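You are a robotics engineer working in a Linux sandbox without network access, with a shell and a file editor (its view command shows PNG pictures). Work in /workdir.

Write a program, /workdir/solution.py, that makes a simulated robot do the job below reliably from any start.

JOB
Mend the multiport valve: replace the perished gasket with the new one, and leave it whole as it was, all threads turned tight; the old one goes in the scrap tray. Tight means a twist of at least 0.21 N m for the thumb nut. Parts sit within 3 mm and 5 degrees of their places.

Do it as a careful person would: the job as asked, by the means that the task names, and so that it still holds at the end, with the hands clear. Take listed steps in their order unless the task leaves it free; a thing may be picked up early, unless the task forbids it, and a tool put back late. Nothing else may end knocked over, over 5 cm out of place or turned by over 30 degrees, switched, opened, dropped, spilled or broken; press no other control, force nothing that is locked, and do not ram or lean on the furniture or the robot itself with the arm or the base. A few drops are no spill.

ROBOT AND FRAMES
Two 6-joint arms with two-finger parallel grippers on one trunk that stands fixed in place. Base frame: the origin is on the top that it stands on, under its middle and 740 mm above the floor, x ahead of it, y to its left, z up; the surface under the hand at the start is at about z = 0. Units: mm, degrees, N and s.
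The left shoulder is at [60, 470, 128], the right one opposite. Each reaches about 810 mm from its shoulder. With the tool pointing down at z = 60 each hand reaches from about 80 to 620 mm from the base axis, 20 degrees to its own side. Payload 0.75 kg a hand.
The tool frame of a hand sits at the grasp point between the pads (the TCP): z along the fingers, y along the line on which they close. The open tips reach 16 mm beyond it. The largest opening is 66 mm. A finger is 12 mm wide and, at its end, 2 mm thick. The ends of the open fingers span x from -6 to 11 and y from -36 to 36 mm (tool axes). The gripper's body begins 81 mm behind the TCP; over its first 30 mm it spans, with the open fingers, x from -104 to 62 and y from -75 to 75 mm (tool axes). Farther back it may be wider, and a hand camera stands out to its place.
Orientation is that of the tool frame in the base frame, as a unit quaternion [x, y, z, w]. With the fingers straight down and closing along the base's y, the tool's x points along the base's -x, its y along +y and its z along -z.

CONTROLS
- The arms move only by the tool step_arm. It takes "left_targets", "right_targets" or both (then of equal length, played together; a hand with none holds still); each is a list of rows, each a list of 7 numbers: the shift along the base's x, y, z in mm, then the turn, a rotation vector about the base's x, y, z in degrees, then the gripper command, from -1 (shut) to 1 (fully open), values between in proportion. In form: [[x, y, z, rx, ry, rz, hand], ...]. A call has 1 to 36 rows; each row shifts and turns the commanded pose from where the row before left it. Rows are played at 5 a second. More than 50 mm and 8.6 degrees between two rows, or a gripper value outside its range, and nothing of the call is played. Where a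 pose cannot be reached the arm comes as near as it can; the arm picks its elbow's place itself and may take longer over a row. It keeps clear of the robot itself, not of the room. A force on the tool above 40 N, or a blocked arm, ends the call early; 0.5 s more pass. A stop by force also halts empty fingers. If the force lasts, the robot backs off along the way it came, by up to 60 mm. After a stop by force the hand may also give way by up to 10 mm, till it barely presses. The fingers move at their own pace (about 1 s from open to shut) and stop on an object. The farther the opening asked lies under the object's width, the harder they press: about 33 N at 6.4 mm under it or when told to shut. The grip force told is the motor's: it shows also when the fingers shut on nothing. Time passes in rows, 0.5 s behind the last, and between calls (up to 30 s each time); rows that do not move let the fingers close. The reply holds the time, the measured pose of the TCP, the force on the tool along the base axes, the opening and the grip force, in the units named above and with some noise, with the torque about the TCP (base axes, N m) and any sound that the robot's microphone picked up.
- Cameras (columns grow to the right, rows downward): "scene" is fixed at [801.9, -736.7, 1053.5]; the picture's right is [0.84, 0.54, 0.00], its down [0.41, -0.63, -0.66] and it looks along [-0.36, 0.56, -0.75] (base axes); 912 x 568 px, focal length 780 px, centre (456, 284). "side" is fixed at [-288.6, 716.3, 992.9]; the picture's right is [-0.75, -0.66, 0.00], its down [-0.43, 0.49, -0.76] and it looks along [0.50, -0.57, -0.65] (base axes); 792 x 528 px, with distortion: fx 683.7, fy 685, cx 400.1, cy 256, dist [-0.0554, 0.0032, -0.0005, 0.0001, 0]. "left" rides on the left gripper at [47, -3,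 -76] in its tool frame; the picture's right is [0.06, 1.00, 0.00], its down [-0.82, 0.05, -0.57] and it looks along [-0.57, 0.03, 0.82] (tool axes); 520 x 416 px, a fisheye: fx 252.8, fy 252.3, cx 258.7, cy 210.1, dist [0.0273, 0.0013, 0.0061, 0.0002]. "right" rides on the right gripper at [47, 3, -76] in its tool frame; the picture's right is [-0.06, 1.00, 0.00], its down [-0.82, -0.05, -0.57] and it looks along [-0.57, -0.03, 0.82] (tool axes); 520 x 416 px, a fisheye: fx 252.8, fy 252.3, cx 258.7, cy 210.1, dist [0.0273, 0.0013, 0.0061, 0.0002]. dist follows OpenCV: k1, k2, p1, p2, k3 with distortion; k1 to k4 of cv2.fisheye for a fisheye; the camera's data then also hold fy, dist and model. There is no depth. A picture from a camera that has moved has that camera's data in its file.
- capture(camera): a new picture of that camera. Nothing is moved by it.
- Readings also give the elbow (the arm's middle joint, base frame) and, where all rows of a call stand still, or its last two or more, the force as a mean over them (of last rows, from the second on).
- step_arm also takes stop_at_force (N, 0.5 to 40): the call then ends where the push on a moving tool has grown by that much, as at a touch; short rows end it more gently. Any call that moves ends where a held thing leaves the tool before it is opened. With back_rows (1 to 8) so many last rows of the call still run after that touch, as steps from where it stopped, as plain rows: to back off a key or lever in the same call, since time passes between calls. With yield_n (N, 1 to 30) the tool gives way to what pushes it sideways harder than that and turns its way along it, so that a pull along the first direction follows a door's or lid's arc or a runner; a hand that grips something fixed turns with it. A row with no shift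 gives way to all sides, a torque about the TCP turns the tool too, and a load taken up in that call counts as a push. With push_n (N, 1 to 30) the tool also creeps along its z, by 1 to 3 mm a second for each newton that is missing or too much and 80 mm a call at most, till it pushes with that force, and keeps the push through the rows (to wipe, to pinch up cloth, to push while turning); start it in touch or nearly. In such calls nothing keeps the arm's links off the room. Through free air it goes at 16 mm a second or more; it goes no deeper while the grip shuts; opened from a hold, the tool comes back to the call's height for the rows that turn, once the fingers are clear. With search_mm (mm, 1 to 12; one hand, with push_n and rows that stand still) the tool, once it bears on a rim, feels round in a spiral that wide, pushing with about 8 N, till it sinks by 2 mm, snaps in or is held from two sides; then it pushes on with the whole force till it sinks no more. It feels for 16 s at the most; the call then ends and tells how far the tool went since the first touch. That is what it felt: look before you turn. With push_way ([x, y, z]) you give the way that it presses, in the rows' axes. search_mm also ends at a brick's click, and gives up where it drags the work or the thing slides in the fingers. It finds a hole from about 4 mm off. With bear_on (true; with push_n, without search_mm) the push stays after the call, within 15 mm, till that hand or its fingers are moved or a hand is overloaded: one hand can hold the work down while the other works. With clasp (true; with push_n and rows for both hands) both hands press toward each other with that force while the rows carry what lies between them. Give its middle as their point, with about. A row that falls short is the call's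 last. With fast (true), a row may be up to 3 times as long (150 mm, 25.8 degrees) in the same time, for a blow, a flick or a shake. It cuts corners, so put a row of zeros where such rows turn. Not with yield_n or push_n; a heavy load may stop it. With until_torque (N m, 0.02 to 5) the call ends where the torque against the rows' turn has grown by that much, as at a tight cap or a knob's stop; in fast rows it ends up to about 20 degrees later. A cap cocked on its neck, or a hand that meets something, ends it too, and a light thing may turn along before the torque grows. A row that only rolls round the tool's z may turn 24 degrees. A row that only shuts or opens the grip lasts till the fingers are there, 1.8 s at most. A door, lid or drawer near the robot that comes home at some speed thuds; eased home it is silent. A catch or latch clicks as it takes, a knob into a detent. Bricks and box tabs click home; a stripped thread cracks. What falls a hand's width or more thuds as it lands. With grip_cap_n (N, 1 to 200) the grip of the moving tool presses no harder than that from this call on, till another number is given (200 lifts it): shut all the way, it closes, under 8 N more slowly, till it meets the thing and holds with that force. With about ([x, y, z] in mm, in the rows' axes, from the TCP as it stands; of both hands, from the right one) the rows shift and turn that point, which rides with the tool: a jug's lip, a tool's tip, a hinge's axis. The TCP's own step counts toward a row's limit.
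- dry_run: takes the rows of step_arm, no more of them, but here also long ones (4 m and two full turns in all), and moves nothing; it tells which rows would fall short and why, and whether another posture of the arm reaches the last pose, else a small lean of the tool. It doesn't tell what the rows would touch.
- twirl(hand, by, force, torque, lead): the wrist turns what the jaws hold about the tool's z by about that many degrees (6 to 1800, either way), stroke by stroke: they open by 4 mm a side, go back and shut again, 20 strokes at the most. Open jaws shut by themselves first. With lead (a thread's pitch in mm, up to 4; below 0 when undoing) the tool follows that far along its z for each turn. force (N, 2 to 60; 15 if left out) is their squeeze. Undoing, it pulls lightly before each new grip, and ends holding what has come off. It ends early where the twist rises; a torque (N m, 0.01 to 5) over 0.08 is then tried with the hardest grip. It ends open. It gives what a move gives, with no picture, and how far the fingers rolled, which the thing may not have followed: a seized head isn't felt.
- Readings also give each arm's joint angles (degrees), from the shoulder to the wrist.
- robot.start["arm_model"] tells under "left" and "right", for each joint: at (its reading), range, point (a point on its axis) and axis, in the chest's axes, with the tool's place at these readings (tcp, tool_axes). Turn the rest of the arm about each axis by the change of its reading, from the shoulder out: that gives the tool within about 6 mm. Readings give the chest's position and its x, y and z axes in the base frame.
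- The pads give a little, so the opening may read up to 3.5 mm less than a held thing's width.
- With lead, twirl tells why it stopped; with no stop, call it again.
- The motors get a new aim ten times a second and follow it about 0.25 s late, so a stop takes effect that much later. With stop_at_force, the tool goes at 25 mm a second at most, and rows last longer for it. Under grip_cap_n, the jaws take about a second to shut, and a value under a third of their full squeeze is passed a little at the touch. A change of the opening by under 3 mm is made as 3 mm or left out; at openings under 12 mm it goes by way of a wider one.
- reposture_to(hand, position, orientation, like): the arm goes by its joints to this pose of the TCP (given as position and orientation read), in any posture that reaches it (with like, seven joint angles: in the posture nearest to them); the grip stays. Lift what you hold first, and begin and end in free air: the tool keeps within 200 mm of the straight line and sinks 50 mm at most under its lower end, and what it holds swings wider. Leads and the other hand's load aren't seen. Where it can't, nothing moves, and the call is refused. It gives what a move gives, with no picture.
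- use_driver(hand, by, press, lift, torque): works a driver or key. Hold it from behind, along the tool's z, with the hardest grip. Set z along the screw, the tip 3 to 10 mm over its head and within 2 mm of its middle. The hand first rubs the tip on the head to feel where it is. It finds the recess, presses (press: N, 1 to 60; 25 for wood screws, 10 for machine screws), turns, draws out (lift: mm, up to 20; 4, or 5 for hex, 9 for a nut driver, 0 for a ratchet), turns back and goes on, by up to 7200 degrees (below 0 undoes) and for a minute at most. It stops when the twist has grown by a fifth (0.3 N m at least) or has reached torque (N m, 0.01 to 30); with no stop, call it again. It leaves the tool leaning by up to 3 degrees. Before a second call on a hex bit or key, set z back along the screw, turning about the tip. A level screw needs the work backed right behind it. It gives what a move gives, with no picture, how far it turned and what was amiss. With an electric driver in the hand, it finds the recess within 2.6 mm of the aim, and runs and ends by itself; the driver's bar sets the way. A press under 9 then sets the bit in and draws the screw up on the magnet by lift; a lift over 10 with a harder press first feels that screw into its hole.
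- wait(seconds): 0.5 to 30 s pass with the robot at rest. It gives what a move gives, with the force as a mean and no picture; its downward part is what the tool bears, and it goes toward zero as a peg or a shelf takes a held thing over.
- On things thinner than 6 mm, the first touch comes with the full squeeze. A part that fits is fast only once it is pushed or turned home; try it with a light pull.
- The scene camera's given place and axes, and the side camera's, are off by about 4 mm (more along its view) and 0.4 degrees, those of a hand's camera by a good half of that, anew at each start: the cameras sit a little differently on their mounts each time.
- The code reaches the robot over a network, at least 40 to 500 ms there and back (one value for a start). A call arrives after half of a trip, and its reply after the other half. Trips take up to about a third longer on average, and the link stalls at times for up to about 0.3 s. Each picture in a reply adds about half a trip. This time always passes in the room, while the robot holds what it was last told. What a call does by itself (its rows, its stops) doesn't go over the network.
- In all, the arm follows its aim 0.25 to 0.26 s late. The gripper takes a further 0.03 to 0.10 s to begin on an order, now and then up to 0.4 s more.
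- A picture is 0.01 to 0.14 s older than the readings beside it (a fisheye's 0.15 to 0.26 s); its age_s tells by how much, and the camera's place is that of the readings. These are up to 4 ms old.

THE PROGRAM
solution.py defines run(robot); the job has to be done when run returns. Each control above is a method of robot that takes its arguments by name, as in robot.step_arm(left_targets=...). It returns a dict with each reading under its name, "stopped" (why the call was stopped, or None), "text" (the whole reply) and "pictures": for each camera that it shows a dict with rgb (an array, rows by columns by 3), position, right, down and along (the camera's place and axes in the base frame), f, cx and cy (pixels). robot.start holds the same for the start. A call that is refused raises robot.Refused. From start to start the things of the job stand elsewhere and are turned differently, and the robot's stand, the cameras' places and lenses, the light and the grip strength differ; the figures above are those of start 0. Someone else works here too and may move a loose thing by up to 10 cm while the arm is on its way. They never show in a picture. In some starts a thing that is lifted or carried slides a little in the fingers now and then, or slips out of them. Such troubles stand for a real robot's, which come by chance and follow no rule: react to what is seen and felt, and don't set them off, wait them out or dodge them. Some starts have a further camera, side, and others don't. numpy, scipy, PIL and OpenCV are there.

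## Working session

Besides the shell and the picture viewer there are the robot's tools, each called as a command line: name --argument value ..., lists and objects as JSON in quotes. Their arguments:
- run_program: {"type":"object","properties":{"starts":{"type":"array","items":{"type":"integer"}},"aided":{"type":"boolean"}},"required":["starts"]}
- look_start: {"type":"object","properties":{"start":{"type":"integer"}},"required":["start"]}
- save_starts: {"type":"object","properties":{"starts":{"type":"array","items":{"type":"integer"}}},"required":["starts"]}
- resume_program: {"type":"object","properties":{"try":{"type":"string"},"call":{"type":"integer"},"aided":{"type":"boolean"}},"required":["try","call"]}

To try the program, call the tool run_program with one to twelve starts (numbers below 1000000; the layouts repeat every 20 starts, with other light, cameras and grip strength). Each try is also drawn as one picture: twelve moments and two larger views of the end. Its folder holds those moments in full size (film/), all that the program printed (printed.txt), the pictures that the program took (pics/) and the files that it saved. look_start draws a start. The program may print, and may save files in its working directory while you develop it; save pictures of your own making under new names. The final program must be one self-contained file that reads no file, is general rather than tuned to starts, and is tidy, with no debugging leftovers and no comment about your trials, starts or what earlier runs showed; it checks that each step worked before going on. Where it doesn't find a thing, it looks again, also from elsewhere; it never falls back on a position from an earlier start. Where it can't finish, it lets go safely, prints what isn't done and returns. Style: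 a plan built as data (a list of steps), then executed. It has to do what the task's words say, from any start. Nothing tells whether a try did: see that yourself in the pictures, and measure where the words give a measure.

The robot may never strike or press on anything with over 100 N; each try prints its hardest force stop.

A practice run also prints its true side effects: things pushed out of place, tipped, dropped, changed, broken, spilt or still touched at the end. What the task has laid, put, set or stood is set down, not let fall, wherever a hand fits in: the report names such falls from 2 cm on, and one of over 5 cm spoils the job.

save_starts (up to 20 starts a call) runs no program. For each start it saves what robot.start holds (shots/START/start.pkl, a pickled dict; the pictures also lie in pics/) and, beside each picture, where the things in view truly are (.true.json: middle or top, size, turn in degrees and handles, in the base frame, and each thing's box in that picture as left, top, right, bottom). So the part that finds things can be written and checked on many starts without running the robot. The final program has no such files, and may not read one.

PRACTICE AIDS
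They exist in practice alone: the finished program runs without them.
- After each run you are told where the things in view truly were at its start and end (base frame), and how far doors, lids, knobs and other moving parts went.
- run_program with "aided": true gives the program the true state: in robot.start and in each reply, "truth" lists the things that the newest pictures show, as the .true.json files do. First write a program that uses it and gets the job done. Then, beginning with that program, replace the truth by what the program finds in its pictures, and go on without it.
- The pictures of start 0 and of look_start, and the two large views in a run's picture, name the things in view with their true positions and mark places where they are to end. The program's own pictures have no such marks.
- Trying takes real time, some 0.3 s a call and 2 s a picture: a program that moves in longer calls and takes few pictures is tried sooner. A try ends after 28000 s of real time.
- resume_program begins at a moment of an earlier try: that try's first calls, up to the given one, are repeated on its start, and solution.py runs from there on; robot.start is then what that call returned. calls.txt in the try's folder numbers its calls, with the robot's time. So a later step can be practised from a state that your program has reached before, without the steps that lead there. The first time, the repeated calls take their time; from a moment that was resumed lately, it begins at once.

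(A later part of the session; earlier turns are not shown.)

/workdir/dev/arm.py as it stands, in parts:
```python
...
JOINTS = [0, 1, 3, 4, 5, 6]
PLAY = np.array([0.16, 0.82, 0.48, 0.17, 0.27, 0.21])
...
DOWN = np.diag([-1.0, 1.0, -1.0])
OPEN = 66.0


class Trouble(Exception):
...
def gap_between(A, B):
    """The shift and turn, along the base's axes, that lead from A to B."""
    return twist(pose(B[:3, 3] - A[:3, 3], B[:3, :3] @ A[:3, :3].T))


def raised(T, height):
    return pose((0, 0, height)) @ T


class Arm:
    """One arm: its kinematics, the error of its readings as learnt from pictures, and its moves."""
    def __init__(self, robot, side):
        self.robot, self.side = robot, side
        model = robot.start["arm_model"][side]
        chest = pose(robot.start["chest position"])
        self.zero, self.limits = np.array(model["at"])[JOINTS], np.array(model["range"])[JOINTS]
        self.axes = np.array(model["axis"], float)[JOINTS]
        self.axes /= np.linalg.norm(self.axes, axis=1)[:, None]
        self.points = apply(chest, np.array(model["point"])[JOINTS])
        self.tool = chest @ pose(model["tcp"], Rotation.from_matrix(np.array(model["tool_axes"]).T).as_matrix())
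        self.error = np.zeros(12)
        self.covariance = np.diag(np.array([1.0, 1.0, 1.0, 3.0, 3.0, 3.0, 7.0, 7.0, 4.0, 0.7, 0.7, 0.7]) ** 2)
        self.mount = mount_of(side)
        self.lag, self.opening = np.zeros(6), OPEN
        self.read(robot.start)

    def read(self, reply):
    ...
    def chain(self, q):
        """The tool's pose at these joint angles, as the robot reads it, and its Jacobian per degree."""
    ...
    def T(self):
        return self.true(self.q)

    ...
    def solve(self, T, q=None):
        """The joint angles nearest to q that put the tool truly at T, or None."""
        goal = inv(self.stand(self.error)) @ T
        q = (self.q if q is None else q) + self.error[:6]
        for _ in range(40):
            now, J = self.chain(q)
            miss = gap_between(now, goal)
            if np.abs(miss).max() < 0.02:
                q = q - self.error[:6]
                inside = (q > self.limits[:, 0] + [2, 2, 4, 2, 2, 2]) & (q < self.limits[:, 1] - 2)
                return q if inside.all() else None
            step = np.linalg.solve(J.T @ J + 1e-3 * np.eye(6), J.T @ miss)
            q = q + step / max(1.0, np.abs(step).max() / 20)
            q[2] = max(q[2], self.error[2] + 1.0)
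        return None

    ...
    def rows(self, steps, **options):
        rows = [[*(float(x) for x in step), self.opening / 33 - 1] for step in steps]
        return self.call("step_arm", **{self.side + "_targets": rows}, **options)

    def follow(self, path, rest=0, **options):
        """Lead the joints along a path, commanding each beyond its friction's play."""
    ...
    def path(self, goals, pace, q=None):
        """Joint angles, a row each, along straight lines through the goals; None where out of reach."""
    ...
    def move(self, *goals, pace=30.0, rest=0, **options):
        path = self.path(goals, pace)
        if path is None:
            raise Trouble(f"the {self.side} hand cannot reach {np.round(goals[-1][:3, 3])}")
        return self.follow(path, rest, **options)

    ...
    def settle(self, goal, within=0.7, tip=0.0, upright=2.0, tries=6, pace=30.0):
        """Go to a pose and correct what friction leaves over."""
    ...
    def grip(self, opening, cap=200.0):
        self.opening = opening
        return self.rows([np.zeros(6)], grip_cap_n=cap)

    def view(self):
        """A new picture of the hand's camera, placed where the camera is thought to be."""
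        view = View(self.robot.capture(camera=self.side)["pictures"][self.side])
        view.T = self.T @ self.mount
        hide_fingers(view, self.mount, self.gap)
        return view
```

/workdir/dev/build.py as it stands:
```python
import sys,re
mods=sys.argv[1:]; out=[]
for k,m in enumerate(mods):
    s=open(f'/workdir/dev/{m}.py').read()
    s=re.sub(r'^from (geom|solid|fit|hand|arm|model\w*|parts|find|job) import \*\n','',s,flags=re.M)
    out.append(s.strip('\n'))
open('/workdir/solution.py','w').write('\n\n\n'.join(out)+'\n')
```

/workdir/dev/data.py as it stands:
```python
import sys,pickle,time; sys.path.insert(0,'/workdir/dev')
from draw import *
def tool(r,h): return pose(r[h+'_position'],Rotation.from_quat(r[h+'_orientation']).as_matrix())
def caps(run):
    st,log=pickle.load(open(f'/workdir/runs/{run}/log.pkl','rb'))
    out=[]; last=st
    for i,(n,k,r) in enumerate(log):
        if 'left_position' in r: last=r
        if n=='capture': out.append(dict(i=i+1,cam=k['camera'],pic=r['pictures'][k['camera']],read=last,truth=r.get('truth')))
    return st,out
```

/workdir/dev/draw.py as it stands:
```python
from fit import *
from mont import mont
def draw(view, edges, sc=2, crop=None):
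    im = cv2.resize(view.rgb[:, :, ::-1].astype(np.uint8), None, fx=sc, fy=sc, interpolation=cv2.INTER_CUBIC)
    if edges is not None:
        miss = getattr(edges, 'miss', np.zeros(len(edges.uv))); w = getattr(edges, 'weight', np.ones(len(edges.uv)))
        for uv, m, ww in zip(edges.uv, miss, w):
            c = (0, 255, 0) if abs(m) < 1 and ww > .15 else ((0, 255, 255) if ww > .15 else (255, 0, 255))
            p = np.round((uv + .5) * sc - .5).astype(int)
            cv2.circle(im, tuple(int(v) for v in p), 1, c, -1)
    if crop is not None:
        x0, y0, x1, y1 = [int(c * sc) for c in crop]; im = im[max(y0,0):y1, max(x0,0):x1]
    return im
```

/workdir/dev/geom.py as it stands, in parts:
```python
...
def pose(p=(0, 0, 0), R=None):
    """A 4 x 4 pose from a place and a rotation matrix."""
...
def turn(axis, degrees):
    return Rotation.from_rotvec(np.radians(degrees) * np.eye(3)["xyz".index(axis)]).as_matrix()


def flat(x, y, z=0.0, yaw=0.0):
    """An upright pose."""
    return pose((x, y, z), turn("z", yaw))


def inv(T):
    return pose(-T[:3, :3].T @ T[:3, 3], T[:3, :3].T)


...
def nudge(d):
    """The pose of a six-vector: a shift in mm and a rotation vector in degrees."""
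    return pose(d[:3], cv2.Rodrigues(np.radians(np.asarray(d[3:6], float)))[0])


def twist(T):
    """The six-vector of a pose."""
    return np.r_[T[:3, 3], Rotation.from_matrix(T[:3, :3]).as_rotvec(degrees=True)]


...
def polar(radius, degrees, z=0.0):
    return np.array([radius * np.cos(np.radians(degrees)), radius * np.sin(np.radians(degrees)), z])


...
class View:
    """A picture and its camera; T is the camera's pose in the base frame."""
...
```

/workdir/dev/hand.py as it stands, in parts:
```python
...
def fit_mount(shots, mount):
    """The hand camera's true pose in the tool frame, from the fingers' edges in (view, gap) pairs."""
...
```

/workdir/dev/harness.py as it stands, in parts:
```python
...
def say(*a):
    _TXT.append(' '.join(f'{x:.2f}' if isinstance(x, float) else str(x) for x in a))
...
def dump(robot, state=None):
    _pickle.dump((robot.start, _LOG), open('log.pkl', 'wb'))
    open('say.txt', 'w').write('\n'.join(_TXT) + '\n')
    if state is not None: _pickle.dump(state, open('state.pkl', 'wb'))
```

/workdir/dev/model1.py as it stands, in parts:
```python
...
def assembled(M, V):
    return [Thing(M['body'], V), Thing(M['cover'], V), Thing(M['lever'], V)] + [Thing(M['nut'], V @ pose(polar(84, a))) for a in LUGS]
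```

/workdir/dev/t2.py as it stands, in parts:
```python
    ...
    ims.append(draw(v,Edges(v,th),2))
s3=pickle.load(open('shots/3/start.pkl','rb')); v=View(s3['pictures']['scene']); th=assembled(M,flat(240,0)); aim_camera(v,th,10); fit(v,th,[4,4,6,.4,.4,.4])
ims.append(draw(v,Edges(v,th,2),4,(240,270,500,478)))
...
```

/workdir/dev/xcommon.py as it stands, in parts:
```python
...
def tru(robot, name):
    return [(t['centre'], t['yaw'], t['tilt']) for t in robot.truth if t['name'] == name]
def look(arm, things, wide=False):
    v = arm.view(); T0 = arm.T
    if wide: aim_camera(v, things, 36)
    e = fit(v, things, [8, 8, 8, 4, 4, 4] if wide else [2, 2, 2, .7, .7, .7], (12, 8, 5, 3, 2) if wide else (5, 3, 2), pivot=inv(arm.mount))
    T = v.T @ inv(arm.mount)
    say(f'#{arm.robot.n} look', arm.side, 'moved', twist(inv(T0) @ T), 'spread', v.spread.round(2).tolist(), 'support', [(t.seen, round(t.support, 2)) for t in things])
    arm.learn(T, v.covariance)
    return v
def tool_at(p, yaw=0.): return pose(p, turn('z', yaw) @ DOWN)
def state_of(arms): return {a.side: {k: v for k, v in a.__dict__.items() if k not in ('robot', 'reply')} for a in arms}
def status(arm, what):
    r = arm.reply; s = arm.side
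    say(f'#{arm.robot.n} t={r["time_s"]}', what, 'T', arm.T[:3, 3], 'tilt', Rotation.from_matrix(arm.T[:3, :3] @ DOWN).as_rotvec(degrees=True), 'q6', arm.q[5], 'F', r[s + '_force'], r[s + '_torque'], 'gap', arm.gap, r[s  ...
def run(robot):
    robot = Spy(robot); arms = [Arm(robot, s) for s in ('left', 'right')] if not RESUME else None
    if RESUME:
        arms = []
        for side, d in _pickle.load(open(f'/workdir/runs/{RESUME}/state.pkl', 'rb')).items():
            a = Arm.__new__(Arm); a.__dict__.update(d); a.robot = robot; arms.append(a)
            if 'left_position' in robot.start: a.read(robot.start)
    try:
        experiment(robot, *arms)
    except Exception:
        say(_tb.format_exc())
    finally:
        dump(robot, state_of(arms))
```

```bash
cd /workdir
python3 - <<'E'
import re
s=open('dev/arm.py').read()
s=s.replace("OPEN = 66.0\n","OPEN = 66.0\nSWING = 77.0\n")
s=s.replace("""        self.axes = np.array(model["axis"], float)[JOINTS]
""","""        self.limits[0, 1] = min(self.limits[0, 1], SWING)
        self.axes = np.array(model["axis"], float)[JOINTS]
""")
s=s.replace("inside = (q > self.limits[:, 0] + [2, 2, 4, 2, 2, 2]) & (q < self.limits[:, 1] - 2)","inside = (q > self.limits[:, 0] + [2, 2, 4, 2, 2, 2]) & (q < self.limits[:, 1] - [0.5, 2, 2, 2, 2, 2])")
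open('dev/arm.py','w').write(s)
import pickle
st=pickle.load(open('shots/3/start.pkl','rb'))
print(st['arm_model'])
E
cat > dev/x4.py <<'E'
RESUME = None
def stroke(a, p, y0, y1, z0, z1, **o):
    n = int(np.ceil(abs(y1 - y0) / 8.0)); q = a.q; path = []
    for k in range(1, n + 1):
        q = a.solve(tool_at([p[0], p[1], z0 + (z1 - z0) * k / n], y0 + (y1 - y0) * k / n), q); path.append(q)
    return a.follow(path, **o)
def experiment(robot, L, R):
    c = tru(robot, 'valve cover')[0][0]; V = flat(c[0] - 18, c[1]); v0 = V[:3, 3]
    th = assembled(M, V)
    for a, s in ((L, 1), (R, -1)):
        a.mount, q = fit_mount([(View(robot.start['pictures'][a.side]), a.gap)], a.mount); say('mount', a.mount[:3, 3], q)
    R.move(tool_at([250, -330, 250]))
    for a, s in ((L, 1), (R, -1)):
        for k, (p, yaw) in enumerate((([0, s * 70, 210], 0), ([30, s * 10, 190], -s * 50), ([0, s * 60, 175], s * 20))):
            a.move(tool_at(v0 + p, yaw), rest=2); look(a, th, k == 0)
        if a is L: a.move(tool_at([250, 330, 250]))
    a = R
    g = tool_at(v0 + [0, 0, 143])
    a.grip(46); a.move(raised(g, 30), rest=2); look(a, th)
    a.move(g, pace=8, rest=2); a.settle(g); a.grip(0); a.move(raised(g, 14), pace=2); a.move(raised(g, 45), pace=10, rest=2); a.view()
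    del th[2]
    g = tool_at([400, -200, 16], 0)
    a.move(raised(g, 170), raised(g, 25)); a.move(raised(g, 0), pace=4, rest=2); a.grip(40); a.move(raised(g, 40), pace=10); a.view()
    a.move(raised(g, 170))
    p = v0 + polar(84, -115, 125); g = tool_at(p, -80)
    a.move(raised(g, 35), rest=2); look(a, th); a.move(g, pace=8, rest=2); say(a.settle(g)); look(a, th); status(a, 'at nut')
    z = 125
    for k in range(10):
        a.grip(0); status(a, 'grip')
        stroke(a, p, -80, 200, z, z + 280 / 360, rest=2); z += 280 / 360; status(a, 'turned')
        z0 = a.T[2, 3]
        a.move(tool_at([p[0], p[1], z0 + 3.5], 200), pace=1.5, rest=2); status(a, 'pulled'); 
        a.view(); say('   ', tru(robot, 'thumb nut'))
        if a.T[2, 3] - z0 > 2.5:
            a.move(tool_at([p[0], p[1], z0 + 8], 200), pace=1.5, rest=2); status(a, 'pulled more'); a.view(); say('   ', tru(robot, 'thumb nut'))
            break
        a.move(tool_at([p[0], p[1], z], 200), pace=1.5, rest=2)
        a.grip(38); stroke(a, p, 200, -80, z, z, rest=1); status(a, 'back')
E
python3 dev/build.py geom solid fit hand arm model1 harness xcommon x4
```

```text
{'left': {'at': [61.01, 24.19, 0.0, 43.36, 0.09, 113.31, 60.72], 'range': [[-175.0, 175.0], [-104.0, 70.0], [0.0, 0.0], [2.0, 178.0], [-175.0, 175.0], [-105.0, 126.0], [-175.0, 175.0]], 'point': [[60.0, 470.0, -48.0], [60.0, 470.0, 0.0], [60.0, 470.0, 0.0], [145.9, 314.9, 249.3], [235.5, 153.3, 325.7], [280.3, 72.4, 363.9], [279.4, 73.7, 259.1]], 'axis': [[0.0, 0.0, -1.0], [0.8747, 0.4847, 0.0], [0.0, 0.0, 0.0], [0.8747, 0.4847, 0.0], [-0.4479, 0.8084, -0.3819], [0.875, 0.4841, -0.0014], [0.0085, -0.0124, 0.9999]], 'slides': [False, False, False, False, False, False, False], 'tcp': [278.7, 74.9, 164.1], 'tool_axes': [[-1.0, 0.0049, 0.0078],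 [0.005, 0.9999, 0.0123], [-0.0077, 0.0124, -0.9999]]}, 'right': {'at': [60.01, 11.65, 0.0, 62.44, -0.07, 106.75, 59.7], 'range': [[-175.0, 175.0], [-104.0, 70.0], [0.0, 0.0], [2.0, 178.0], [-175.0, 175.0], [-105.0, 126.0], [-175.0, 175.0]], 'point': [[60.0, -470.0, -48.0], [60.0, -470.0, 0.0], [60.0, -470.0, 0.0], [119.4, -367.0, 281.8], [215.6, -200.5, 336.7], [263.6, -117.2, 364.1], [263.0, -118.5, 259.4]], 'axis': [[0.0, 0.0, 1.0], [-0.8661, 0.4999, 0.0], [0.0, 0.0, 0.0], [-0.8661, 0.4999, 0.0], [0.4807, 0.8329, 0.2743], [-0.8659, 0.5002, -0.0011], [-0.0063, -0.0131, -0.9999]], 'slides': [False, False, False, False, False, False, False], 'tcp': [262.5, -119.8, 164.4], 'tool_axes': [[-1.0, -0.0042, 0.0055], [-0.0043, 0.9999, -0.0131], [-0.0055, -0.0131, -0.9999]]}}
```

run_program --starts '[3]' --aided true

```text
start 3: the program ran to its end; ended at 118 s after 62 calls; force stops 0; side effects: none; picture: runs/009_start3/film.png
truly, at the start (base frame, mm): new gasket middle [348.0, 163.0, 16.0], turned -47.0 degrees; valve cover middle [258.0, 0.0, 100.0], turned -90.0 degrees; thumb nut middle [324.0, 0.0, 104.0], turned -90.0 degrees; thumb nut middle [205.0, 76.0, 104.0], turned -90.0 degrees; thumb nut middle [205.0, -76.0, 104.0], turned -90.0 degrees; selector lever middle [214.0, 0.0, 139.0], turned -90.0 degrees; valve scrap top [236.0, -319.0, 4.0], turned -56.0 degrees; packing card middle [348.0, 163.0, 6.0], turned -57.0 degrees; scrap tray middle [236.0, -319.0, 16.0], turned -56.0 degrees; leaflet middle [596.0, -19.0, 133.0], turned -83.0 degrees
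truly, at the end (base frame, mm): new gasket middle [348.0, 163.0, 16.0], turned -47.0 degrees; valve rotor middle [240.0, 0.0, 110.0], turned -90.0 degrees; valve cover middle [258.0, 0.0, 100.0], turned -90.0 degrees; thumb nut middle [324.0, 0.0, 104.0], turned -90.0 degrees; thumb nut middle [205.0, 76.0, 104.0], turned -90.0 degrees; thumb nut middle [205.0, -76.0, 106.0], turned -13.0 degrees; selector lever middle [374.0, -202.0, 9.0], turned -87.0 degrees; valve scrap top [236.0, -319.0, 4.0], turned -56.0 degrees; scrap tray middle [236.0, -319.0, 16.0], turned -56.0 degrees; packing card middle [348.0, 163.0, 6.0], turned -57.0 degrees; leaflet middle [596.0, -19.0, 133.0], turned -83.0 degrees
```

```bash
cd /workdir; for d in $(ls -td runs/*/ | head -1); do echo $d; cat ${d}say.txt | cut -c1-200 | tail -n +8; done
```

```text
runs/009_start3/
#14 look right moved [-0.4 -0.4  0.3  0.   0.1 -0. ] spread [0.12, 0.1, 0.12, 0.06, 0.07, 0.05] support [(111, 0.95), (118, 0.81), (104, 0.9), (0, 0.0), (36, 0.77), (61, 0.9)]
#17 look right moved [-0.2 -0.1  0.1  0.   0.   0. ] spread [0.1, 0.08, 0.09, 0.05, 0.06, 0.04] support [(158, 0.89), (152, 0.82), (98, 0.75), (74, 0.96), (83, 0.94), (76, 0.84)]
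  #23 t=36.8 step_arm ['heard: pop'] 
#33 look right moved [ 0.1 -0.2  0.1  0.1  0.1  0. ] spread [0.15, 0.11, 0.17, 0.07, 0.09, 0.05] support [(100, 0.91), (148, 0.94), (55, 0.93), (0, 0.0), (72, 0.87)]
True
#36 look right moved [-0.1  0.  -0.2 -0.   0.1 -0.1] spread [0.09, 0.06, 0.13, 0.06, 0.1, 0.06] support [(88, 0.85), (153, 0.85), (8, 0.89), (0, 0.0), (104, 0.79)]
#36 t=56.5 at nut T [204.8 -76.5 124.6] tilt [ -0.1   0.4 -80.1] q6 150.70 F [4.1, 9.9, 0.5] [-0.25, 0.04, 0.03] gap 39.70 0.00
#37 t=57.8 grip T [204.8 -76.4 124.7] tilt [  0.    0.4 -80.1] q6 150.70 F [2.5, 10.0, 0.9] [-0.28, -0.04, 0.02] gap 27.20 32.90
#39 t=66.6 turned T [204.3 -75.9 125.2] tilt [   0.2   -2.2 -160.2] q6 -128.20 F [0.6, 1.0, 1.3] [-0.25, 0.01, -0.01] gap 27.50 32.80
#40 t=68.2 pulled T [204.4 -76.1 125.2] tilt [   0.1   -0.7 -159.6] q6 -129.30 F [1.9, 5.8, 0.8] [-0.71, -0.21, -0.02] gap 27.20 32.80
    [([324.0, 0.0, 104.0], -90.0, 0), ([205.0, 76.0, 104.0], -90.0, 0), ([205.0, -76.0, 105.0], -169.0, 0)]
#45 t=79.3 back T [207.7 -72.6 124.8] tilt [ -1.1   1.  -79.8] q6 149.50 F [3.1, 9.5, 0.1] [-0.23, 0.06, -0.03] gap 38.40 0.20
#46 t=80.5 grip T [204.  -71.8 124.8] tilt [ -1.2   1.2 -79.6] q6 149.70 F [2.2, 9.0, 0.3] [-0.28, 0.15, 0.04] gap 26.90 32.80
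#48 t=89.4 turned T [209.1 -74.8 125.9] tilt [   0.9   -1.4 -160.7] q6 -128.10 F [3.4, 7.5, -10.0] [-0.41, -0.11, -0.03] gap 26.90 33.00
#49 t=91.2 pulled T [209.  -74.5 126.1] tilt [   0.7   -0.7 -160.1] q6 -129.00 F [7.4, 18.3, -7.8] [-0.62, -0.23, -0.03] gap 26.60 33.30
    [([324.0, 0.0, 104.0], -90.0, 0), ([205.0, 76.0, 104.0], -90.0, 0), ([205.0, -76.0, 106.0], 86.0, 0)]
#54 t=102.7 back T [207.9 -72.7 122. ] tilt [ -1.3   0.5 -79.7] q6 149.70 F [1.6, 7.5, 0.6] [-0.24, -0.02, 0.03] gap 37.80 0.00
#55 t=103.7 grip T [204.2 -71.9 121.9] tilt [ -1.4   0.5 -79.8] q6 150.20 F [0.4, 6.7, 3.1] [-0.33, 0.34, 0.05] gap 26.90 32.90
#57 t=112.5 turned T [209.3 -74.6 123.4] tilt [   0.6   -0.9 -160.4] q6 -128.70 F [1.1, 2.7, -14.5] [0.06, -0.19, -0.05] gap 26.60 33.30
#58 t=114.6 pulled T [209.1 -74.5 123.5] tilt [   0.5   -0.8 -160.4] q6 -128.80 F [7.5, 18.9, -14.8] [-0.35, -0.19, -0.02] gap 26.60 33.30
    [([324.0, 0.0, 104.0], -90.0, 0), ([205.0, 76.0, 104.0], -90.0, 0), ([204.0, -76.0, 106.0], -13.0, 0)]
REFUSED step_arm row 2 steps farther than a row can; nothing moved
Traceback (most recent call last):
  File "solution.py", line 726, in run
    experiment(robot, *arms)
    ~~~~~~~~~~^^^^^^^^^^^^^^
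  File "solution.py", line 770, in experiment
    a.grip(38); stroke(a, p, 200, -80, z, z, rest=1); status(a, 'back')
                ~~~~~~^^^^^^^^^^^^^^^^^^^^^^^^^^^^^^
  File "solution.py", line 738, in stroke
    return a.follow(path, **o)
           ~~~~~~~~^^^^^^^^^^^
  File "solution.py", line 593, in follow
    reply = self.rows(steps[k:k + 36], **options)
  File "solution.py", line 574, in rows
    return self.call("step_arm", **{self.side + "_targets": rows}, **options)
           ~~~~~~~~~^^^^^^^^^^^^^^^^^^^^^^^^^^^^^^^^^^^^^^^^^^^^^^^^^^^^^^^^^
  File "solution.py", line 568, in call
    reply = getattr(self.robot, control)(**arguments)
  File "solution.py", line 683, in f
    r = getattr(s.r, name)(**k)
Refused: row 2 steps farther than a row can; nothing moved
```

```bash
cd /workdir; cat > dev/t14.py <<'E'
from data import *
from arm import *
np.set_printoptions(suppress=True,precision=2,linewidth=170)
run=sys.argv[1]; side=sys.argv[2]
st,log=pickle.load(open(f'/workdir/runs/{run}/log.pkl','rb'))
class Rb: start=st
a=Arm(Rb,side); a.limits[0,1]=170
C=tool(st,side); qc=a.q.copy(); print('start',a.q, st[side+'_position'], a.chain(a.q)[0][:3,3], gap_between(a.chain(a.q)[0],C))
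d=np.zeros(6)
for i,(n,k,r) in enumerate(log):
    if n!='step_arm' or side+'_targets' not in k: continue
    for row in k[side+'_targets']:
        C=pose(C[:3,3]+row[:3],nudge([0,0,0,*row[3:6]])[:3,:3]@C[:3,:3])
        q2=a.solve(C,qc); d=np.clip(d+(q2-qc),-PLAY,PLAY); qc=q2
    a.read(r)
    print(i+1,'q6',round(a.q[5]),'cmd-meas',qc-a.q,'pred',d,'res',qc-a.q-d,'gap',a.gap)
E
python3 dev/t14.py 009_start3 right
```

```text
start [ 60.01  11.62  62.43  -0.1  106.72  59.7 ] [262.6, -119.8, 292.6] [ 262.7  -119.7   292.74] [-0.1  -0.1  -0.14  0.01  0.09 -0.01]
1 q6 36 cmd-meas [-0.19 -0.23  1.21 -0.11 -0.99 -0.29] pred [-0.16 -0.82  0.48  0.17 -0.27 -0.21] res [-0.03  0.59  0.73 -0.28 -0.72 -0.08] gap 65.9
9 q6 66 cmd-meas [-0.06  0.99 -1.45  0.26  0.5   0.05] pred [ 0.16  0.82 -0.48  0.17  0.27  0.21] res [-0.22  0.17 -0.97  0.09  0.23 -0.16] gap 65.9
11 q6 16 cmd-meas [ 0.3   0.5  -1.13 -0.51  0.32  0.03] pred [ 0.16  0.82 -0.48  0.17  0.27 -0.21] res [ 0.14 -0.32 -0.65 -0.68  0.05  0.24] gap 65.9
13 q6 88 cmd-meas [-0.16 -0.7  -0.28  0.65 -0.15 -0.18] pred [ 0.16 -0.82  0.48 -0.17 -0.27  0.21] res [-0.32  0.12 -0.76  0.82  0.12 -0.39] gap 65.9
15 q6 88 cmd-meas [-0.15 -0.69 -0.28  0.45 -0.16 -0.08] pred [ 0.16 -0.82  0.48 -0.17 -0.27  0.21] res [-0.31  0.13 -0.76  0.62  0.11 -0.29] gap 46.1
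16 q6 70 cmd-meas [-0.08  0.8  -1.37  0.57  0.5  -0.54] pred [ 0.16  0.82 -0.48  0.17  0.27 -0.21] res [-0.24 -0.02 -0.89  0.4   0.23 -0.33] gap 46.1
18 q6 69 cmd-meas [-0.06 -0.51 -0.95  0.1   0.32 -0.21] pred [-0.16 -0.6   0.48 -0.17 -0.27 -0.21] res [ 0.1   0.1  -1.43  0.27  0.59  0.  ] gap 46.1
19 q6 70 cmd-meas [-0.05 -0.61 -1.73  0.16  0.63  0.01] pred [ 0.16 -0.72 -0.48 -0.17  0.27  0.21] res [-0.21  0.12 -1.25  0.33  0.36 -0.2 ] gap 46.1
20 q6 70 cmd-meas [-0.27 -0.15 -1.8   0.51  0.55 -0.14] pred [-0.16 -0.29 -0.48  0.17 -0.27 -0.14] res [-0.11  0.14 -1.32  0.34  0.82 -0.  ] gap 46.1
21 q6 70 cmd-meas [ 0.01  0.79 -1.77  0.35  0.69 -0.2 ] pred [ 0.11  0.67 -0.48  0.17  0.27  0.21] res [-0.1   0.12 -1.29  0.18  0.42 -0.41] gap 46.1
22 q6 70 cmd-meas [-0.08  0.8  -1.75  0.36  0.7  -0.3 ] pred [ 0.11  0.67 -0.48  0.17  0.27  0.21] res [-0.18  0.14 -1.27  0.19  0.43 -0.51] gap 28.8
23 q6 70 cmd-meas [-0.36 -0.55 -1.74  0.14  0.72 -0.27] pred [-0.16 -0.58 -0.48 -0.17  0.27 -0.21] res [-0.2   0.04 -1.26  0.31  0.45 -0.06] gap 28.8
24 q6 70 cmd-meas [-0.08  0.68 -1.61  0.29  0.74  0.12] pred [ 0.04  0.82 -0.48  0.17  0.27  0.21] res [-0.12 -0.14 -1.13  0.12  0.47 -0.09] gap 28.8
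26 q6 38 cmd-meas [ 0.22  0.89 -0.8  -0.25  0.4   0.32] pred [-0.16  0.82  0.48  0.01 -0.27 -0.21] res [ 0.38  0.07 -1.28 -0.26  0.67  0.53] gap 28.8
27 q6 38 cmd-meas [ 0.65  1.18 -1.11 -0.76  0.64  1.31] pred [ 0.16  0.82  0.48 -0.17 -0.27  0.21] res [ 0.49  0.36 -1.59 -0.59  0.91  1.1 ] gap 28.8
28 q6 39 cmd-meas [ 0.15  1.16 -1.05 -0.36  0.62  0.51] pred [ 0.16  0.82  0.48 -0.17 -0.27  0.21] res [-0.01  0.34 -1.53 -0.19  0.89  0.3 ] gap 39.4
29 q6 39 cmd-meas [ 0.26 -0.72 -1.31 -0.43  0.58  0.33] pred [-0.16 -0.82 -0.48 -0.17  0.27 -0.07] res [ 0.42  0.1  -0.83 -0.26  0.31  0.4 ] gap 39.7
31 q6 39 cmd-meas [ 0.76 -0.88 -0.88 -0.48  0.28  0.58] pred [ 0.16 -0.82 -0.48 -0.17  0.27  0.08] res [ 0.6  -0.06 -0.4  -0.31  0.01  0.5 ] gap 39.7
32 q6 152 cmd-meas [-0.35  0.13 -0.37  1.04 -1.09 -0.26] pred [ 0.16  0.82 -0.48 -0.02 -0.27  0.21] res [-0.51 -0.69  0.11  1.06 -0.82 -0.47] gap 39.7
34 q6 151 cmd-meas [-0.69  0.06  0.77  1.54 -1.51 -0.92] pred [-0.16  0.82  0.48  0.17 -0.27 -0.21] res [-0.53 -0.76  0.29  1.37 -1.24 -0.71] gap 39.7
35 q6 151 cmd-meas [-0.49 -1.16  0.62  1.22 -1.33 -0.82] pred [-0.16 -0.82  0.48  0.17 -0.27 -0.21] res [-0.33 -0.34  0.14  1.05 -1.06 -0.61] gap 39.7
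37 q6 151 cmd-meas [-0.49 -1.1   0.57  1.22 -1.25 -0.82] pred [-0.16 -0.82  0.48  0.17 -0.27 -0.21] res [-0.33 -0.28  0.09  1.05 -0.98 -0.61] gap 27.2
38 q6 -128 cmd-meas [-0.   -1.39  1.21  0.16 -3.33 -0.29] pred [-0.16 -0.82  0.48  0.17 -0.27 -0.21] res [ 0.16 -0.57  0.73 -0.01 -3.06 -0.08] gap 27.5
39 q6 -128 cmd-meas [-0.   -1.38  1.19  0.16 -3.25 -0.29] pred [-0.16 -0.82  0.48  0.17 -0.27 -0.21] res [ 0.16 -0.56  0.71 -0.01 -2.98 -0.08] gap 27.5
40 q6 -129 cmd-meas [-0.16 -1.81  1.13  0.5  -3.18 -0.12] pred [-0.16 -0.82  0.48  0.17 -0.27 -0.21] res [ 0.   -0.99  0.65  0.33 -2.91  0.09] gap 27.2
42 q6 -129 cmd-meas [-0.26 -1.77  0.98  0.68 -3.03  0.12] pred [-0.16 -0.82  0.48  0.17 -0.27  0.21] res [-0.1  -0.95  0.5   0.51 -2.76 -0.09] gap 27.2
43 q6 -129 cmd-meas [-0.11 -1.77  0.98  0.06 -2.43  0.12] pred [-0.16 -0.82  0.48  0.17 -0.27  0.21] res [ 0.05 -0.95  0.5  -0.11 -2.16 -0.09] gap 38.4
44 q6 150 cmd-meas [-0.34 -1.13  0.46  0.99 -1.17 -0.36] pred [-0.13 -0.82  0.48 -0.01 -0.27  0.21] res [-0.21 -0.31 -0.02  1.   -0.9  -0.57] gap 38.4
45 q6 150 cmd-meas [-0.34 -1.12  0.46  0.99 -1.18 -0.36] pred [-0.13 -0.82  0.48 -0.01 -0.27  0.21] res [-0.21 -0.3  -0.02  1.   -0.91 -0.57] gap 38.4
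46 q6 150 cmd-meas [-0.75 -1.05  0.36  0.79 -1.17 -0.56] pred [-0.13 -0.82  0.48 -0.01 -0.27  0.21] res [-0.62 -0.23 -0.12  0.8  -0.9  -0.77] gap 26.9
47 q6 -128 cmd-meas [-0.07 -2.01  0.68  0.27 -2.   -0.66] pred [-0.16 -0.82  0.48  0.17 -0.27 -0.21] res [ 0.09 -1.19  0.2   0.1  -1.73 -0.45] gap 26.9
48 q6 -128 cmd-meas [-0.07 -2.01  0.68  0.27 -2.   -0.66] pred [-0.16 -0.82  0.48  0.17 -0.27 -0.21] res [ 0.09 -1.19  0.2   0.1  -1.73 -0.45] gap 26.9
49 q6 -129 cmd-meas [ 0.17 -2.86  1.25  1.02 -1.93 -0.78] pred [-0.07 -0.82  0.48  0.17 -0.27 -0.21] res [ 0.24 -2.04  0.77  0.85 -1.66 -0.57] gap 26.6
51 q6 -129 cmd-meas [ 0.61 -2.99  1.36  1.22 -1.28 -0.48] pred [ 0.12 -0.82  0.48  0.17 -0.27 -0.21] res [ 0.49 -2.17  0.88  1.05 -1.01 -0.27] gap 26.6
52 q6 -130 cmd-meas [-0.07 -1.54  1.08  0.23 -2.09 -0.38] pred [ 0.12 -0.82  0.48  0.17 -0.27 -0.21] res [-0.19 -0.72  0.6   0.06 -1.82 -0.17] gap 37.8
53 q6 150 cmd-meas [-0.52 -0.9   0.69  1.05 -1.31 -0.38] pred [-0.14 -0.8   0.48  0.02 -0.27  0.21] res [-0.38 -0.1   0.21  1.03 -1.04 -0.59] gap 37.8
54 q6 150 cmd-meas [-0.53 -0.88  0.6   0.95 -1.21 -0.38] pred [-0.14 -0.8   0.48  0.02 -0.27  0.21] res [-0.38 -0.08  0.12  0.93 -0.94 -0.59] gap 37.8
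55 q6 150 cmd-meas [-1.   -0.83  0.49  0.86 -1.19 -0.88] pred [-0.14 -0.8   0.48  0.02 -0.27  0.21] res [-0.85 -0.03  0.01  0.84 -0.92 -1.09] gap 26.9
56 q6 -128 cmd-meas [-0.25 -2.1   0.63  0.25 -1.68 -0.99] pred [-0.16 -0.82  0.48  0.17 -0.27 -0.21] res [-0.09 -1.28  0.15  0.08 -1.41 -0.78] gap 26.6
57 q6 -129 cmd-meas [-0.25 -2.1   0.64  0.25 -1.67 -0.59] pred [-0.16 -0.82  0.48  0.17 -0.27 -0.21] res [-0.09 -1.28  0.16  0.08 -1.4  -0.38] gap 26.6
58 q6 -129 cmd-meas [-0.02 -3.03  1.58  0.88 -1.85 -0.92] pred [ 0.06 -0.82  0.48  0.17 -0.27 -0.21] res [-0.07 -2.21  1.1   0.71 -1.58 -0.71] gap 26.6
60 q6 -129 cmd-meas [ 0.42 -3.68  1.76  1.08 -1.23 -0.63] pred [ 0.16 -0.82  0.48  0.17 -0.24 -0.21] res [ 0.26 -2.86  1.28  0.91 -0.99 -0.42] gap 26.6
61 q6 -130 cmd-meas [-0.15 -1.81  1.24  0.4  -2.04 -0.33] pred [ 0.16 -0.82  0.48  0.17 -0.24 -0.21] res [-0.31 -0.99  0.76  0.23 -1.8  -0.12] gap 37.8
```

```bash
cd /workdir; cat > dev/t15.py <<'E'
from data import *
from arm import *
from scipy.optimize import least_squares
np.set_printoptions(suppress=True,precision=2,linewidth=170)
def collect(run,side,upto=999):
    st,log=pickle.load(open(f'/workdir/runs/{run}/log.pkl','rb'))
    class Rb: start=st
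    a=Arm(Rb,side); a.limits[0,1]=170
    C0=tool(st,side); C=C0.copy(); qc=a.q.copy(); d=np.zeros(6); out=[]
    for i,(n,k,r) in enumerate(log[:upto]):
        if n!='step_arm' or side+'_targets' not in k: continue
        if 'out of reach' in r['text'] or r['stopped']: break
        for row in k[side+'_targets']:
            C=pose(C[:3,3]+row[:3],nudge([0,0,0,*row[3:6]])[:3,:3]@C[:3,:3])
            q2=a.solve(C,qc); d=np.clip(d+(q2-qc),-PLAY,PLAY); qc=q2
        a.read(r); T,J=a.chain(a.q)
        if a.gap>32: out.append((qc-a.q,d/PLAY,T,J,a.q.copy()))
    return C0,out
if __name__=='__main__':
  for run,side in (('009_start3','right'),('009_start3','left'),('004_start4','right'),('004_start4','left'),('004_start12','right'),('004_start12','left'),('005_start12','right')):
    C0,out=collect(run,side)
    def res(x):
        rs=[]
        for e,s,T,J,q in out:
            dq=np.linalg.solve(J,np.r_[x[:3],T[:3,:3]@x[3:6]])
            rs.append(e+dq-s*PLAY)
        return np.array(rs)
    x=least_squares(lambda x:res(x).ravel(),np.zeros(6),loss='soft_l1',f_scale=.3).x
    print(run,side,len(out),'C0',C0[:3,3],'to DOWN',twist(inv(C0)@pose(C0[:3,3],DOWN))[3:],'fit',x,'rms before',res(x*0).std(0),'after',np.sqrt((res(x)**2).mean(0)))
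E
python3 dev/t15.py
```

```text
009_start3 right 23 C0 [ 262.6 -119.8  292.6] to DOWN [-0.69 -0.34  0.23] fit [-0.17  0.01  2.58 -0.62 -0.53 -0.03] rms before [0.27 0.41 0.73 0.55 0.87 0.34] after [0.18 0.52 0.49 0.18 0.41 0.16]
009_start3 left 4 C0 [278.7  74.9 292.2] to DOWN [ 0.69 -0.46 -0.34] fit [-1.74  0.77  4.25  0.6  -0.36 -0.08] rms before [0.24 0.48 0.49 0.63 0.41 0.15] after [0.12 0.63 0.32 0.32 0.32 0.15]
004_start4 right 112 C0 [280.9 -66.5 292. ] to DOWN [-0.8  -0.34  0.23] fit [-1.33 -1.95 -0.83  0.23 -0.02 -0.07] rms before [0.1  0.22 0.25 0.15 0.2  0.18] after [0.1  0.23 0.25 0.16 0.19 0.18]
004_start4 left 112 C0 [317.6 155.1 292.6] to DOWN [ 0.69 -0.57 -0.23] fit [-0.69  1.48 -4.88 -0.56  0.02 -0.13] rms before [0.13 0.22 0.4  0.19 0.32 0.15] after [0.14 0.22 0.42 0.22 0.32 0.15]
004_start12 right 112 C0 [ 312.7 -163.9  292.3] to DOWN [-0.69 -0.46  0.23] fit [-1.36 -1.54 -2.63  0.36 -0.11 -0.15] rms before [0.12 0.18 0.23 0.15 0.23 0.17] after [0.12 0.2  0.25 0.17 0.23 0.17]
004_start12 left 112 C0 [261.8 122.4 292.2] to DOWN [ 0.8  -0.34 -0.23] fit [-0.63  1.49 -5.05 -0.47  0.21 -0.11] rms before [0.1  0.19 0.34 0.15 0.29 0.13] after [0.11 0.21 0.39 0.18 0.3  0.13]
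005_start12 right 17 C0 [ 312.7 -163.9  292.3] to DOWN [-0.69 -0.46  0.23] fit [-0.58 -1.01 -2.07  0.17 -0.26 -0.03] rms before [0.2  0.22 0.38 0.36 0.27 0.2 ] after [0.19 0.26 0.38 0.35 0.3  0.18]
```

```bash
cd /workdir; cat > dev/x5.py <<'E'
RESUME = None
def experiment(robot, L, R):
    rng = np.random.default_rng(int(robot.start['left_position'][0]))
    c = tru(robot, 'valve cover')[0][0]; v0 = np.array([c[0] - 18, c[1], 0])
    for a in (L, R): a.limits[0, 1] = 73; a.limits[2, 0] = 14; a.limits[5] = (-168, 168); a.limits[4, 1] = 118
    R.move(tool_at([250, -330, 250]))
    for a, s in ((L, 1), (R, -1)):
        n = 0
        while n < 50:
            y = s * rng.uniform(-60, 330); x = rng.uniform(130, v0[0] + 110)
            z = rng.uniform(185, 230) if abs(y - v0[1]) < 230 else rng.uniform(70, 200)
            yaw = s * rng.uniform(-230, 90); lean = rng.choice([0, 0, 15, -15, -30])
            g = pose([x, y, z], turn('z', yaw) @ turn('y', lean) @ DOWN)
            here = a.T
            mids = [pose([*here[:2, 3], max(here[2, 3], 195)], here[:3, :3]), pose([*g[:2, 3], max(g[2, 3], 195)], g[:3, :3]), g]
            path = a.path(mids, 35)
            if path is None or max(np.abs(np.diff(np.array(path), axis=0)).max(), 0) > 14: continue
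            a.follow(path, rest=2); n += 1
            for k in range(2):
                p = a.path([pose(rng.normal(0, 5, 3)) @ g], 4)
                if p: a.follow(p, rest=2)
        a.move(pose([*a.T[:2, 3], 230], a.T[:3, :3])); 
        if a is L:
            q = a.q; qe = a.solve(tool_at([250, 330, 250]), a.zero)
            a.follow([q + (qe - q) * k / 70 for k in range(1, 71)])
E
python3 dev/build.py geom solid fit hand arm model1 harness xcommon x5
```

```text
(no output)
```

run_program --starts '[3,18,7]' --aided true

```text
start 3: the simulator could not run this start; take another

start 18: the program ran to its end; ended at 813 s after 303 calls; force stops 0; side effects: none; picture: runs/010_start18/film.png
truly, at the start (base frame, mm): new gasket middle [249.0, 257.0, 16.0], turned -44.0 degrees; valve cover middle [308.0, 0.0, 100.0], turned -90.0 degrees; thumb nut middle [374.0, 0.0, 104.0], turned -90.0 degrees; thumb nut middle [255.0, 76.0, 104.0], turned -90.0 degrees; thumb nut middle [254.0, -76.0, 104.0], turned -90.0 degrees; selector lever middle [264.0, 0.0, 139.0], turned -90.0 degrees; valve scrap top [303.0, -222.0, 4.0], turned -70.0 degrees; packing card middle [249.0, 257.0, 6.0], turned -54.0 degrees; scrap tray middle [303.0, -222.0, 16.0], turned -70.0 degrees; leaflet middle [629.0, 18.0, 133.0], turned -92.0 degrees
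truly, at the end (base frame, mm): new gasket middle [249.0, 257.0, 16.0], turned -44.0 degrees; valve cover middle [308.0, 0.0, 100.0], turned -90.0 degrees; thumb nut middle [374.0, 0.0, 104.0], turned -90.0 degrees; thumb nut middle [255.0, 76.0, 104.0], turned -90.0 degrees; thumb nut middle [254.0, -76.0, 104.0], turned -90.0 degrees; selector lever middle [264.0, 0.0, 139.0], turned -90.0 degrees; valve scrap top [303.0, -222.0, 4.0], turned -70.0 degrees; packing card middle [249.0, 257.0, 6.0], turned -54.0 degrees; scrap tray middle [303.0, -222.0, 16.0], turned -70.0 degrees

start 7: the simulator could not run this start; take another
```

```bash
cd /workdir; for d in $(ls -td runs/*/ | head -3); do echo $d; cat ${d}say.txt | cut -c1-200 | tail -n 8; done
```

```text
runs/010_start18/

runs/010_start7/
runs/010_start3/cat: runs/010_start7/say.txt: No such file or directory
cat: runs/010_start3/say.txt: No such file or directory
```

```bash
cd /workdir; ls -la runs/010_start3 runs/010_start7; tail -3 runs/010_start3/*.txt; free -m; python3 - <<'E'
import sys; sys.path.insert(0,'dev')
from t15 import *
for side in ('left','right'):
    C0,out=collect('010_start18',side); print(len(out))
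E
```

```text
runs/010_start3:
total 52
drwxr-xr-x  4 agent agent  4096 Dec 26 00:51 .
drwxr-xr-x 17 agent agent  4096 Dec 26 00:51 ..
drwxr-xr-x  2 agent agent  4096 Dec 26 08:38 .link
drwxr-xr-x  2 agent agent  4096 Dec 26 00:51 pics
-rw-r--r--  1 agent agent     0 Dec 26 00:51 printed.txt
-rw-r--r--  1 agent agent 36501 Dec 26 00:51 solution.py

runs/010_start7:
total 60
drwxr-xr-x  4 agent agent  4096 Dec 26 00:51 .
drwxr-xr-x 17 agent agent  4096 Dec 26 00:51 ..
drwxr-xr-x  2 agent agent 12288 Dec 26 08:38 .link
drwxr-xr-x  2 agent agent  4096 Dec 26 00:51 pics
-rw-r--r--  1 agent agent     0 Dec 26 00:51 printed.txt
-rw-r--r--  1 agent agent 36501 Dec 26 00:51 solution.py
               total        used        free      shared  buff/cache   available
Mem:            3984         303        3733          13         144        3681
Swap:              0           0           0
151
152
```

```bash
cd /workdir; ls -la --time-style=full-iso runs/010_start3/.link | tail -5; ls -la --time-style=full-iso runs/010_start7/.link | tail -5; ls -la --time-style=full-iso runs/010_start18 | head -14; ps aux --sort=-%cpu | head -5 | cut -c1-160
```

```text
-rw-r--r-- 1 agent agent  400 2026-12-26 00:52:35.521671395 +0000 call93
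-rw-r--r-- 1 agent agent  659 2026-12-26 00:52:36.017758200 +0000 call94
-rw-r--r-- 1 agent agent    4 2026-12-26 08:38:04.058283078 +0000 end
-rw-r--r-- 1 agent agent    5 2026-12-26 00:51:24.043141870 +0000 pid
-rw-r--r-- 1 agent agent    0 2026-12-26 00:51:24.548379954 +0000 up
-rw-r--r-- 1 agent agent   982 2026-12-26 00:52:37.937497156 +0000 call98
-rw-r--r-- 1 agent agent   536 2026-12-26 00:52:38.612376628 +0000 call99
-rw-r--r-- 1 agent agent     4 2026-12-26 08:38:04.203122521 +0000 end
-rw-r--r-- 1 agent agent     5 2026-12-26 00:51:24.196535032 +0000 pid
-rw-r--r-- 1 agent agent     0 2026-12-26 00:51:24.708379947 +0000 up
total 6760
drwxr-xr-x  4 agent agent    4096 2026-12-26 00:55:13.616369667 +0000 .
drwxr-xr-x 17 agent agent    4096 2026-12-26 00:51:24.508379956 +0000 ..
-rw-r--r--  1 agent agent    6211 1970-01-01 00:00:00.000000000 +0000 calls.txt
drwxr-xr-x  2 agent agent    4096 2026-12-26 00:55:13.228369684 +0000 film
-rw-r--r--  1 agent agent 1491413 1970-01-01 00:00:00.000000000 +0000 film.png
-rw-r--r--  1 agent agent 5350533 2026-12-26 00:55:01.428370214 +0000 log.pkl
drwxr-xr-x  2 agent agent    4096 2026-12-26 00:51:24.865064422 +0000 pics
-rw-r--r--  1 agent agent       0 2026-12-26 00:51:24.814511488 +0000 printed.txt
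-rw-r--r--  1 agent agent       1 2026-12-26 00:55:01.440551098 +0000 say.txt
-rw-r--r--  1 agent agent   36501 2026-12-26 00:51:24.516198999 +0000 solution.py
-rw-r--r--  1 agent agent    5124 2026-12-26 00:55:01.440807772 +0000 state.pkl
USER       PID %CPU %MEM    VSZ   RSS TTY      STAT START   TIME COMMAND
root       677  0.4  0.0      0     0 ?        I    00:16   2:20 [kdamond.0]
root         1  0.2  0.3  65280 12908 ?        S<Ll 00:16   1:21 /process_api --firecracker-init --addr 0.0.0.0:2024 --max-ws-buffer-size 32768 --block-local-co
root      1466  0.0  0.0      0     0 ?        I    00:39   0:02 [kworker/0:0-cgroup_pidlist_destroy]
```

```bash
cd /workdir
python3 - <<'E'
s=open('dev/harness.py').read()
s+='''
import signal as _signal
class _Watchdog(BaseException): pass
def _bark(*a):
    _signal.alarm(20); raise _Watchdog('watchdog')
def watchdog(seconds):
    try:
        _signal.signal(_signal.SIGALRM, _bark); _signal.alarm(seconds)
    except ValueError:
        import threading, os
        t = threading.Timer(seconds, lambda: os._exit(3)); t.daemon = True; t.start()
'''
open('dev/harness.py','w').write(s)
s=open('dev/xcommon.py').read()
s=s.replace("def run(robot):\n","LIMIT = 600\ndef run(robot):\n    watchdog(LIMIT)\n").replace("except Exception:","except BaseException:").replace("        dump(robot, state_of(arms))","        _signal.alarm(0); dump(robot, state_of(arms))")
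open('dev/xcommon.py','w').write(s)
E
cat > dev/t16.py <<'E'
from t15 import *
sets=[]
for run,side in (('010_start18','left'),('010_start18','right'),('009_start3','right'),('004_start4','right'),('004_start4','left'),('004_start12','right'),('004_start12','left')):
    C0,out=collect(run,side); sets.append((run,side,C0,out))
pickle.dump(sets,open('/workdir/dev/sets.pkl','wb'))
E
cd dev; timeout 300 python3 t16.py; cat > t17.py <<'E'
from t15 import *
sets=pickle.load(open('/workdir/dev/sets.pkl','rb'))
def feats(T,J,q):
    # gravity torque features per joint: unit mass at TCP, first moments along tool axes, upper arm, forearm
    g=np.array([0,0,1.]); ax=J[3:].T
    f=[J[2]/np.radians(1)/300]+[np.cross(ax,T[:3,i])@g for i in range(3)]
    return np.array(f).T
for run,side,C0,out in sets[:2]:
    X=[];Y=[]
    for e,s,T,J,q in out:
        F=feats(T,J,q); rows=np.zeros((6,6+6+6*4+4))
        rows[:,:3]=-np.linalg.solve(J,np.vstack([np.eye(3),np.zeros((3,3))])); rows[:,3:6]=-np.linalg.solve(J,np.vstack([np.zeros((3,3)),T[:3,:3]]))
        rows[:,6:12]=np.diag(s)
        for j in range(6): rows[j,12+4*j:16+4*j]=F[j]
        rows[1,36]=np.sin(np.radians(q[1]));rows[1,37]=np.cos(np.radians(q[1])); rows[1,38]=np.sin(np.radians(q[1]+q[2])); rows[2,39]=np.sin(np.radians(q[1]+q[2]))
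        X.append(rows);Y.append(e)
    X=np.array(X);Y=np.array(Y); A=X.reshape(-1,X.shape[2]); b=Y.ravel()
    lam=np.r_[[.01]*3,[.01]*9,[.3]*28]
    x=np.linalg.solve(A.T@A+np.diag(lam**2),A.T@b)
    r=Y-X@x
    print(side,'to DOWN',twist(inv(C0)@pose(C0[:3,3],DOWN))[3:],'z',C0[2,3],'offset',x[:6],'play',x[6:12]); print(x[12:36].reshape(6,4),x[36:]); print('rms',r.std(0))
    print('tcp rms',np.array([o[3]@rr for o,rr in zip(out,r)]).std(0))
E
timeout 100 python3 t17.py
```

```text
left to DOWN [ 0.69 -0.46 -0.34] z 293.0 offset [-1.97  0.97  5.5   0.67 -0.75 -0.  ] play [0.11 0.61 0.38 0.14 0.21 0.17]
[[ 0.    0.    0.    0.  ]
 [ 0.39  0.    0.03 -0.26]
 [ 0.28 -0.06 -0.1  -0.04]
 [ 0.24 -0.   -0.08  0.37]
 [ 0.04  0.02 -0.01  0.06]
 [-0.    0.05  0.07 -0.  ]] [-0.45 -0.15 -0.08 -0.31]
rms [0.18 0.27 0.29 0.14 0.25 0.27]
tcp rms [1.   0.97 1.45 0.21 0.17 0.17]
right to DOWN [-0.8  -0.46  0.23] z 292.2 offset [-0.58 -3.39  7.75 -1.08 -0.51 -0.02] play [0.15 0.66 0.48 0.09 0.23 0.15]
[[ 0.    0.    0.    0.  ]
 [ 0.3   0.08  0.06 -0.04]
 [ 0.12 -0.07 -0.03 -0.17]
 [ 0.22  0.05  0.06  0.34]
 [ 0.14  0.04  0.08  0.22]
 [ 0.   -0.47  0.17  0.  ]] [-0.34 -0.77  0.18 -0.23]
rms [0.21 0.3  0.36 0.17 0.25 0.26]
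tcp rms [1.01 1.25 1.28 0.21 0.17 0.16]
```

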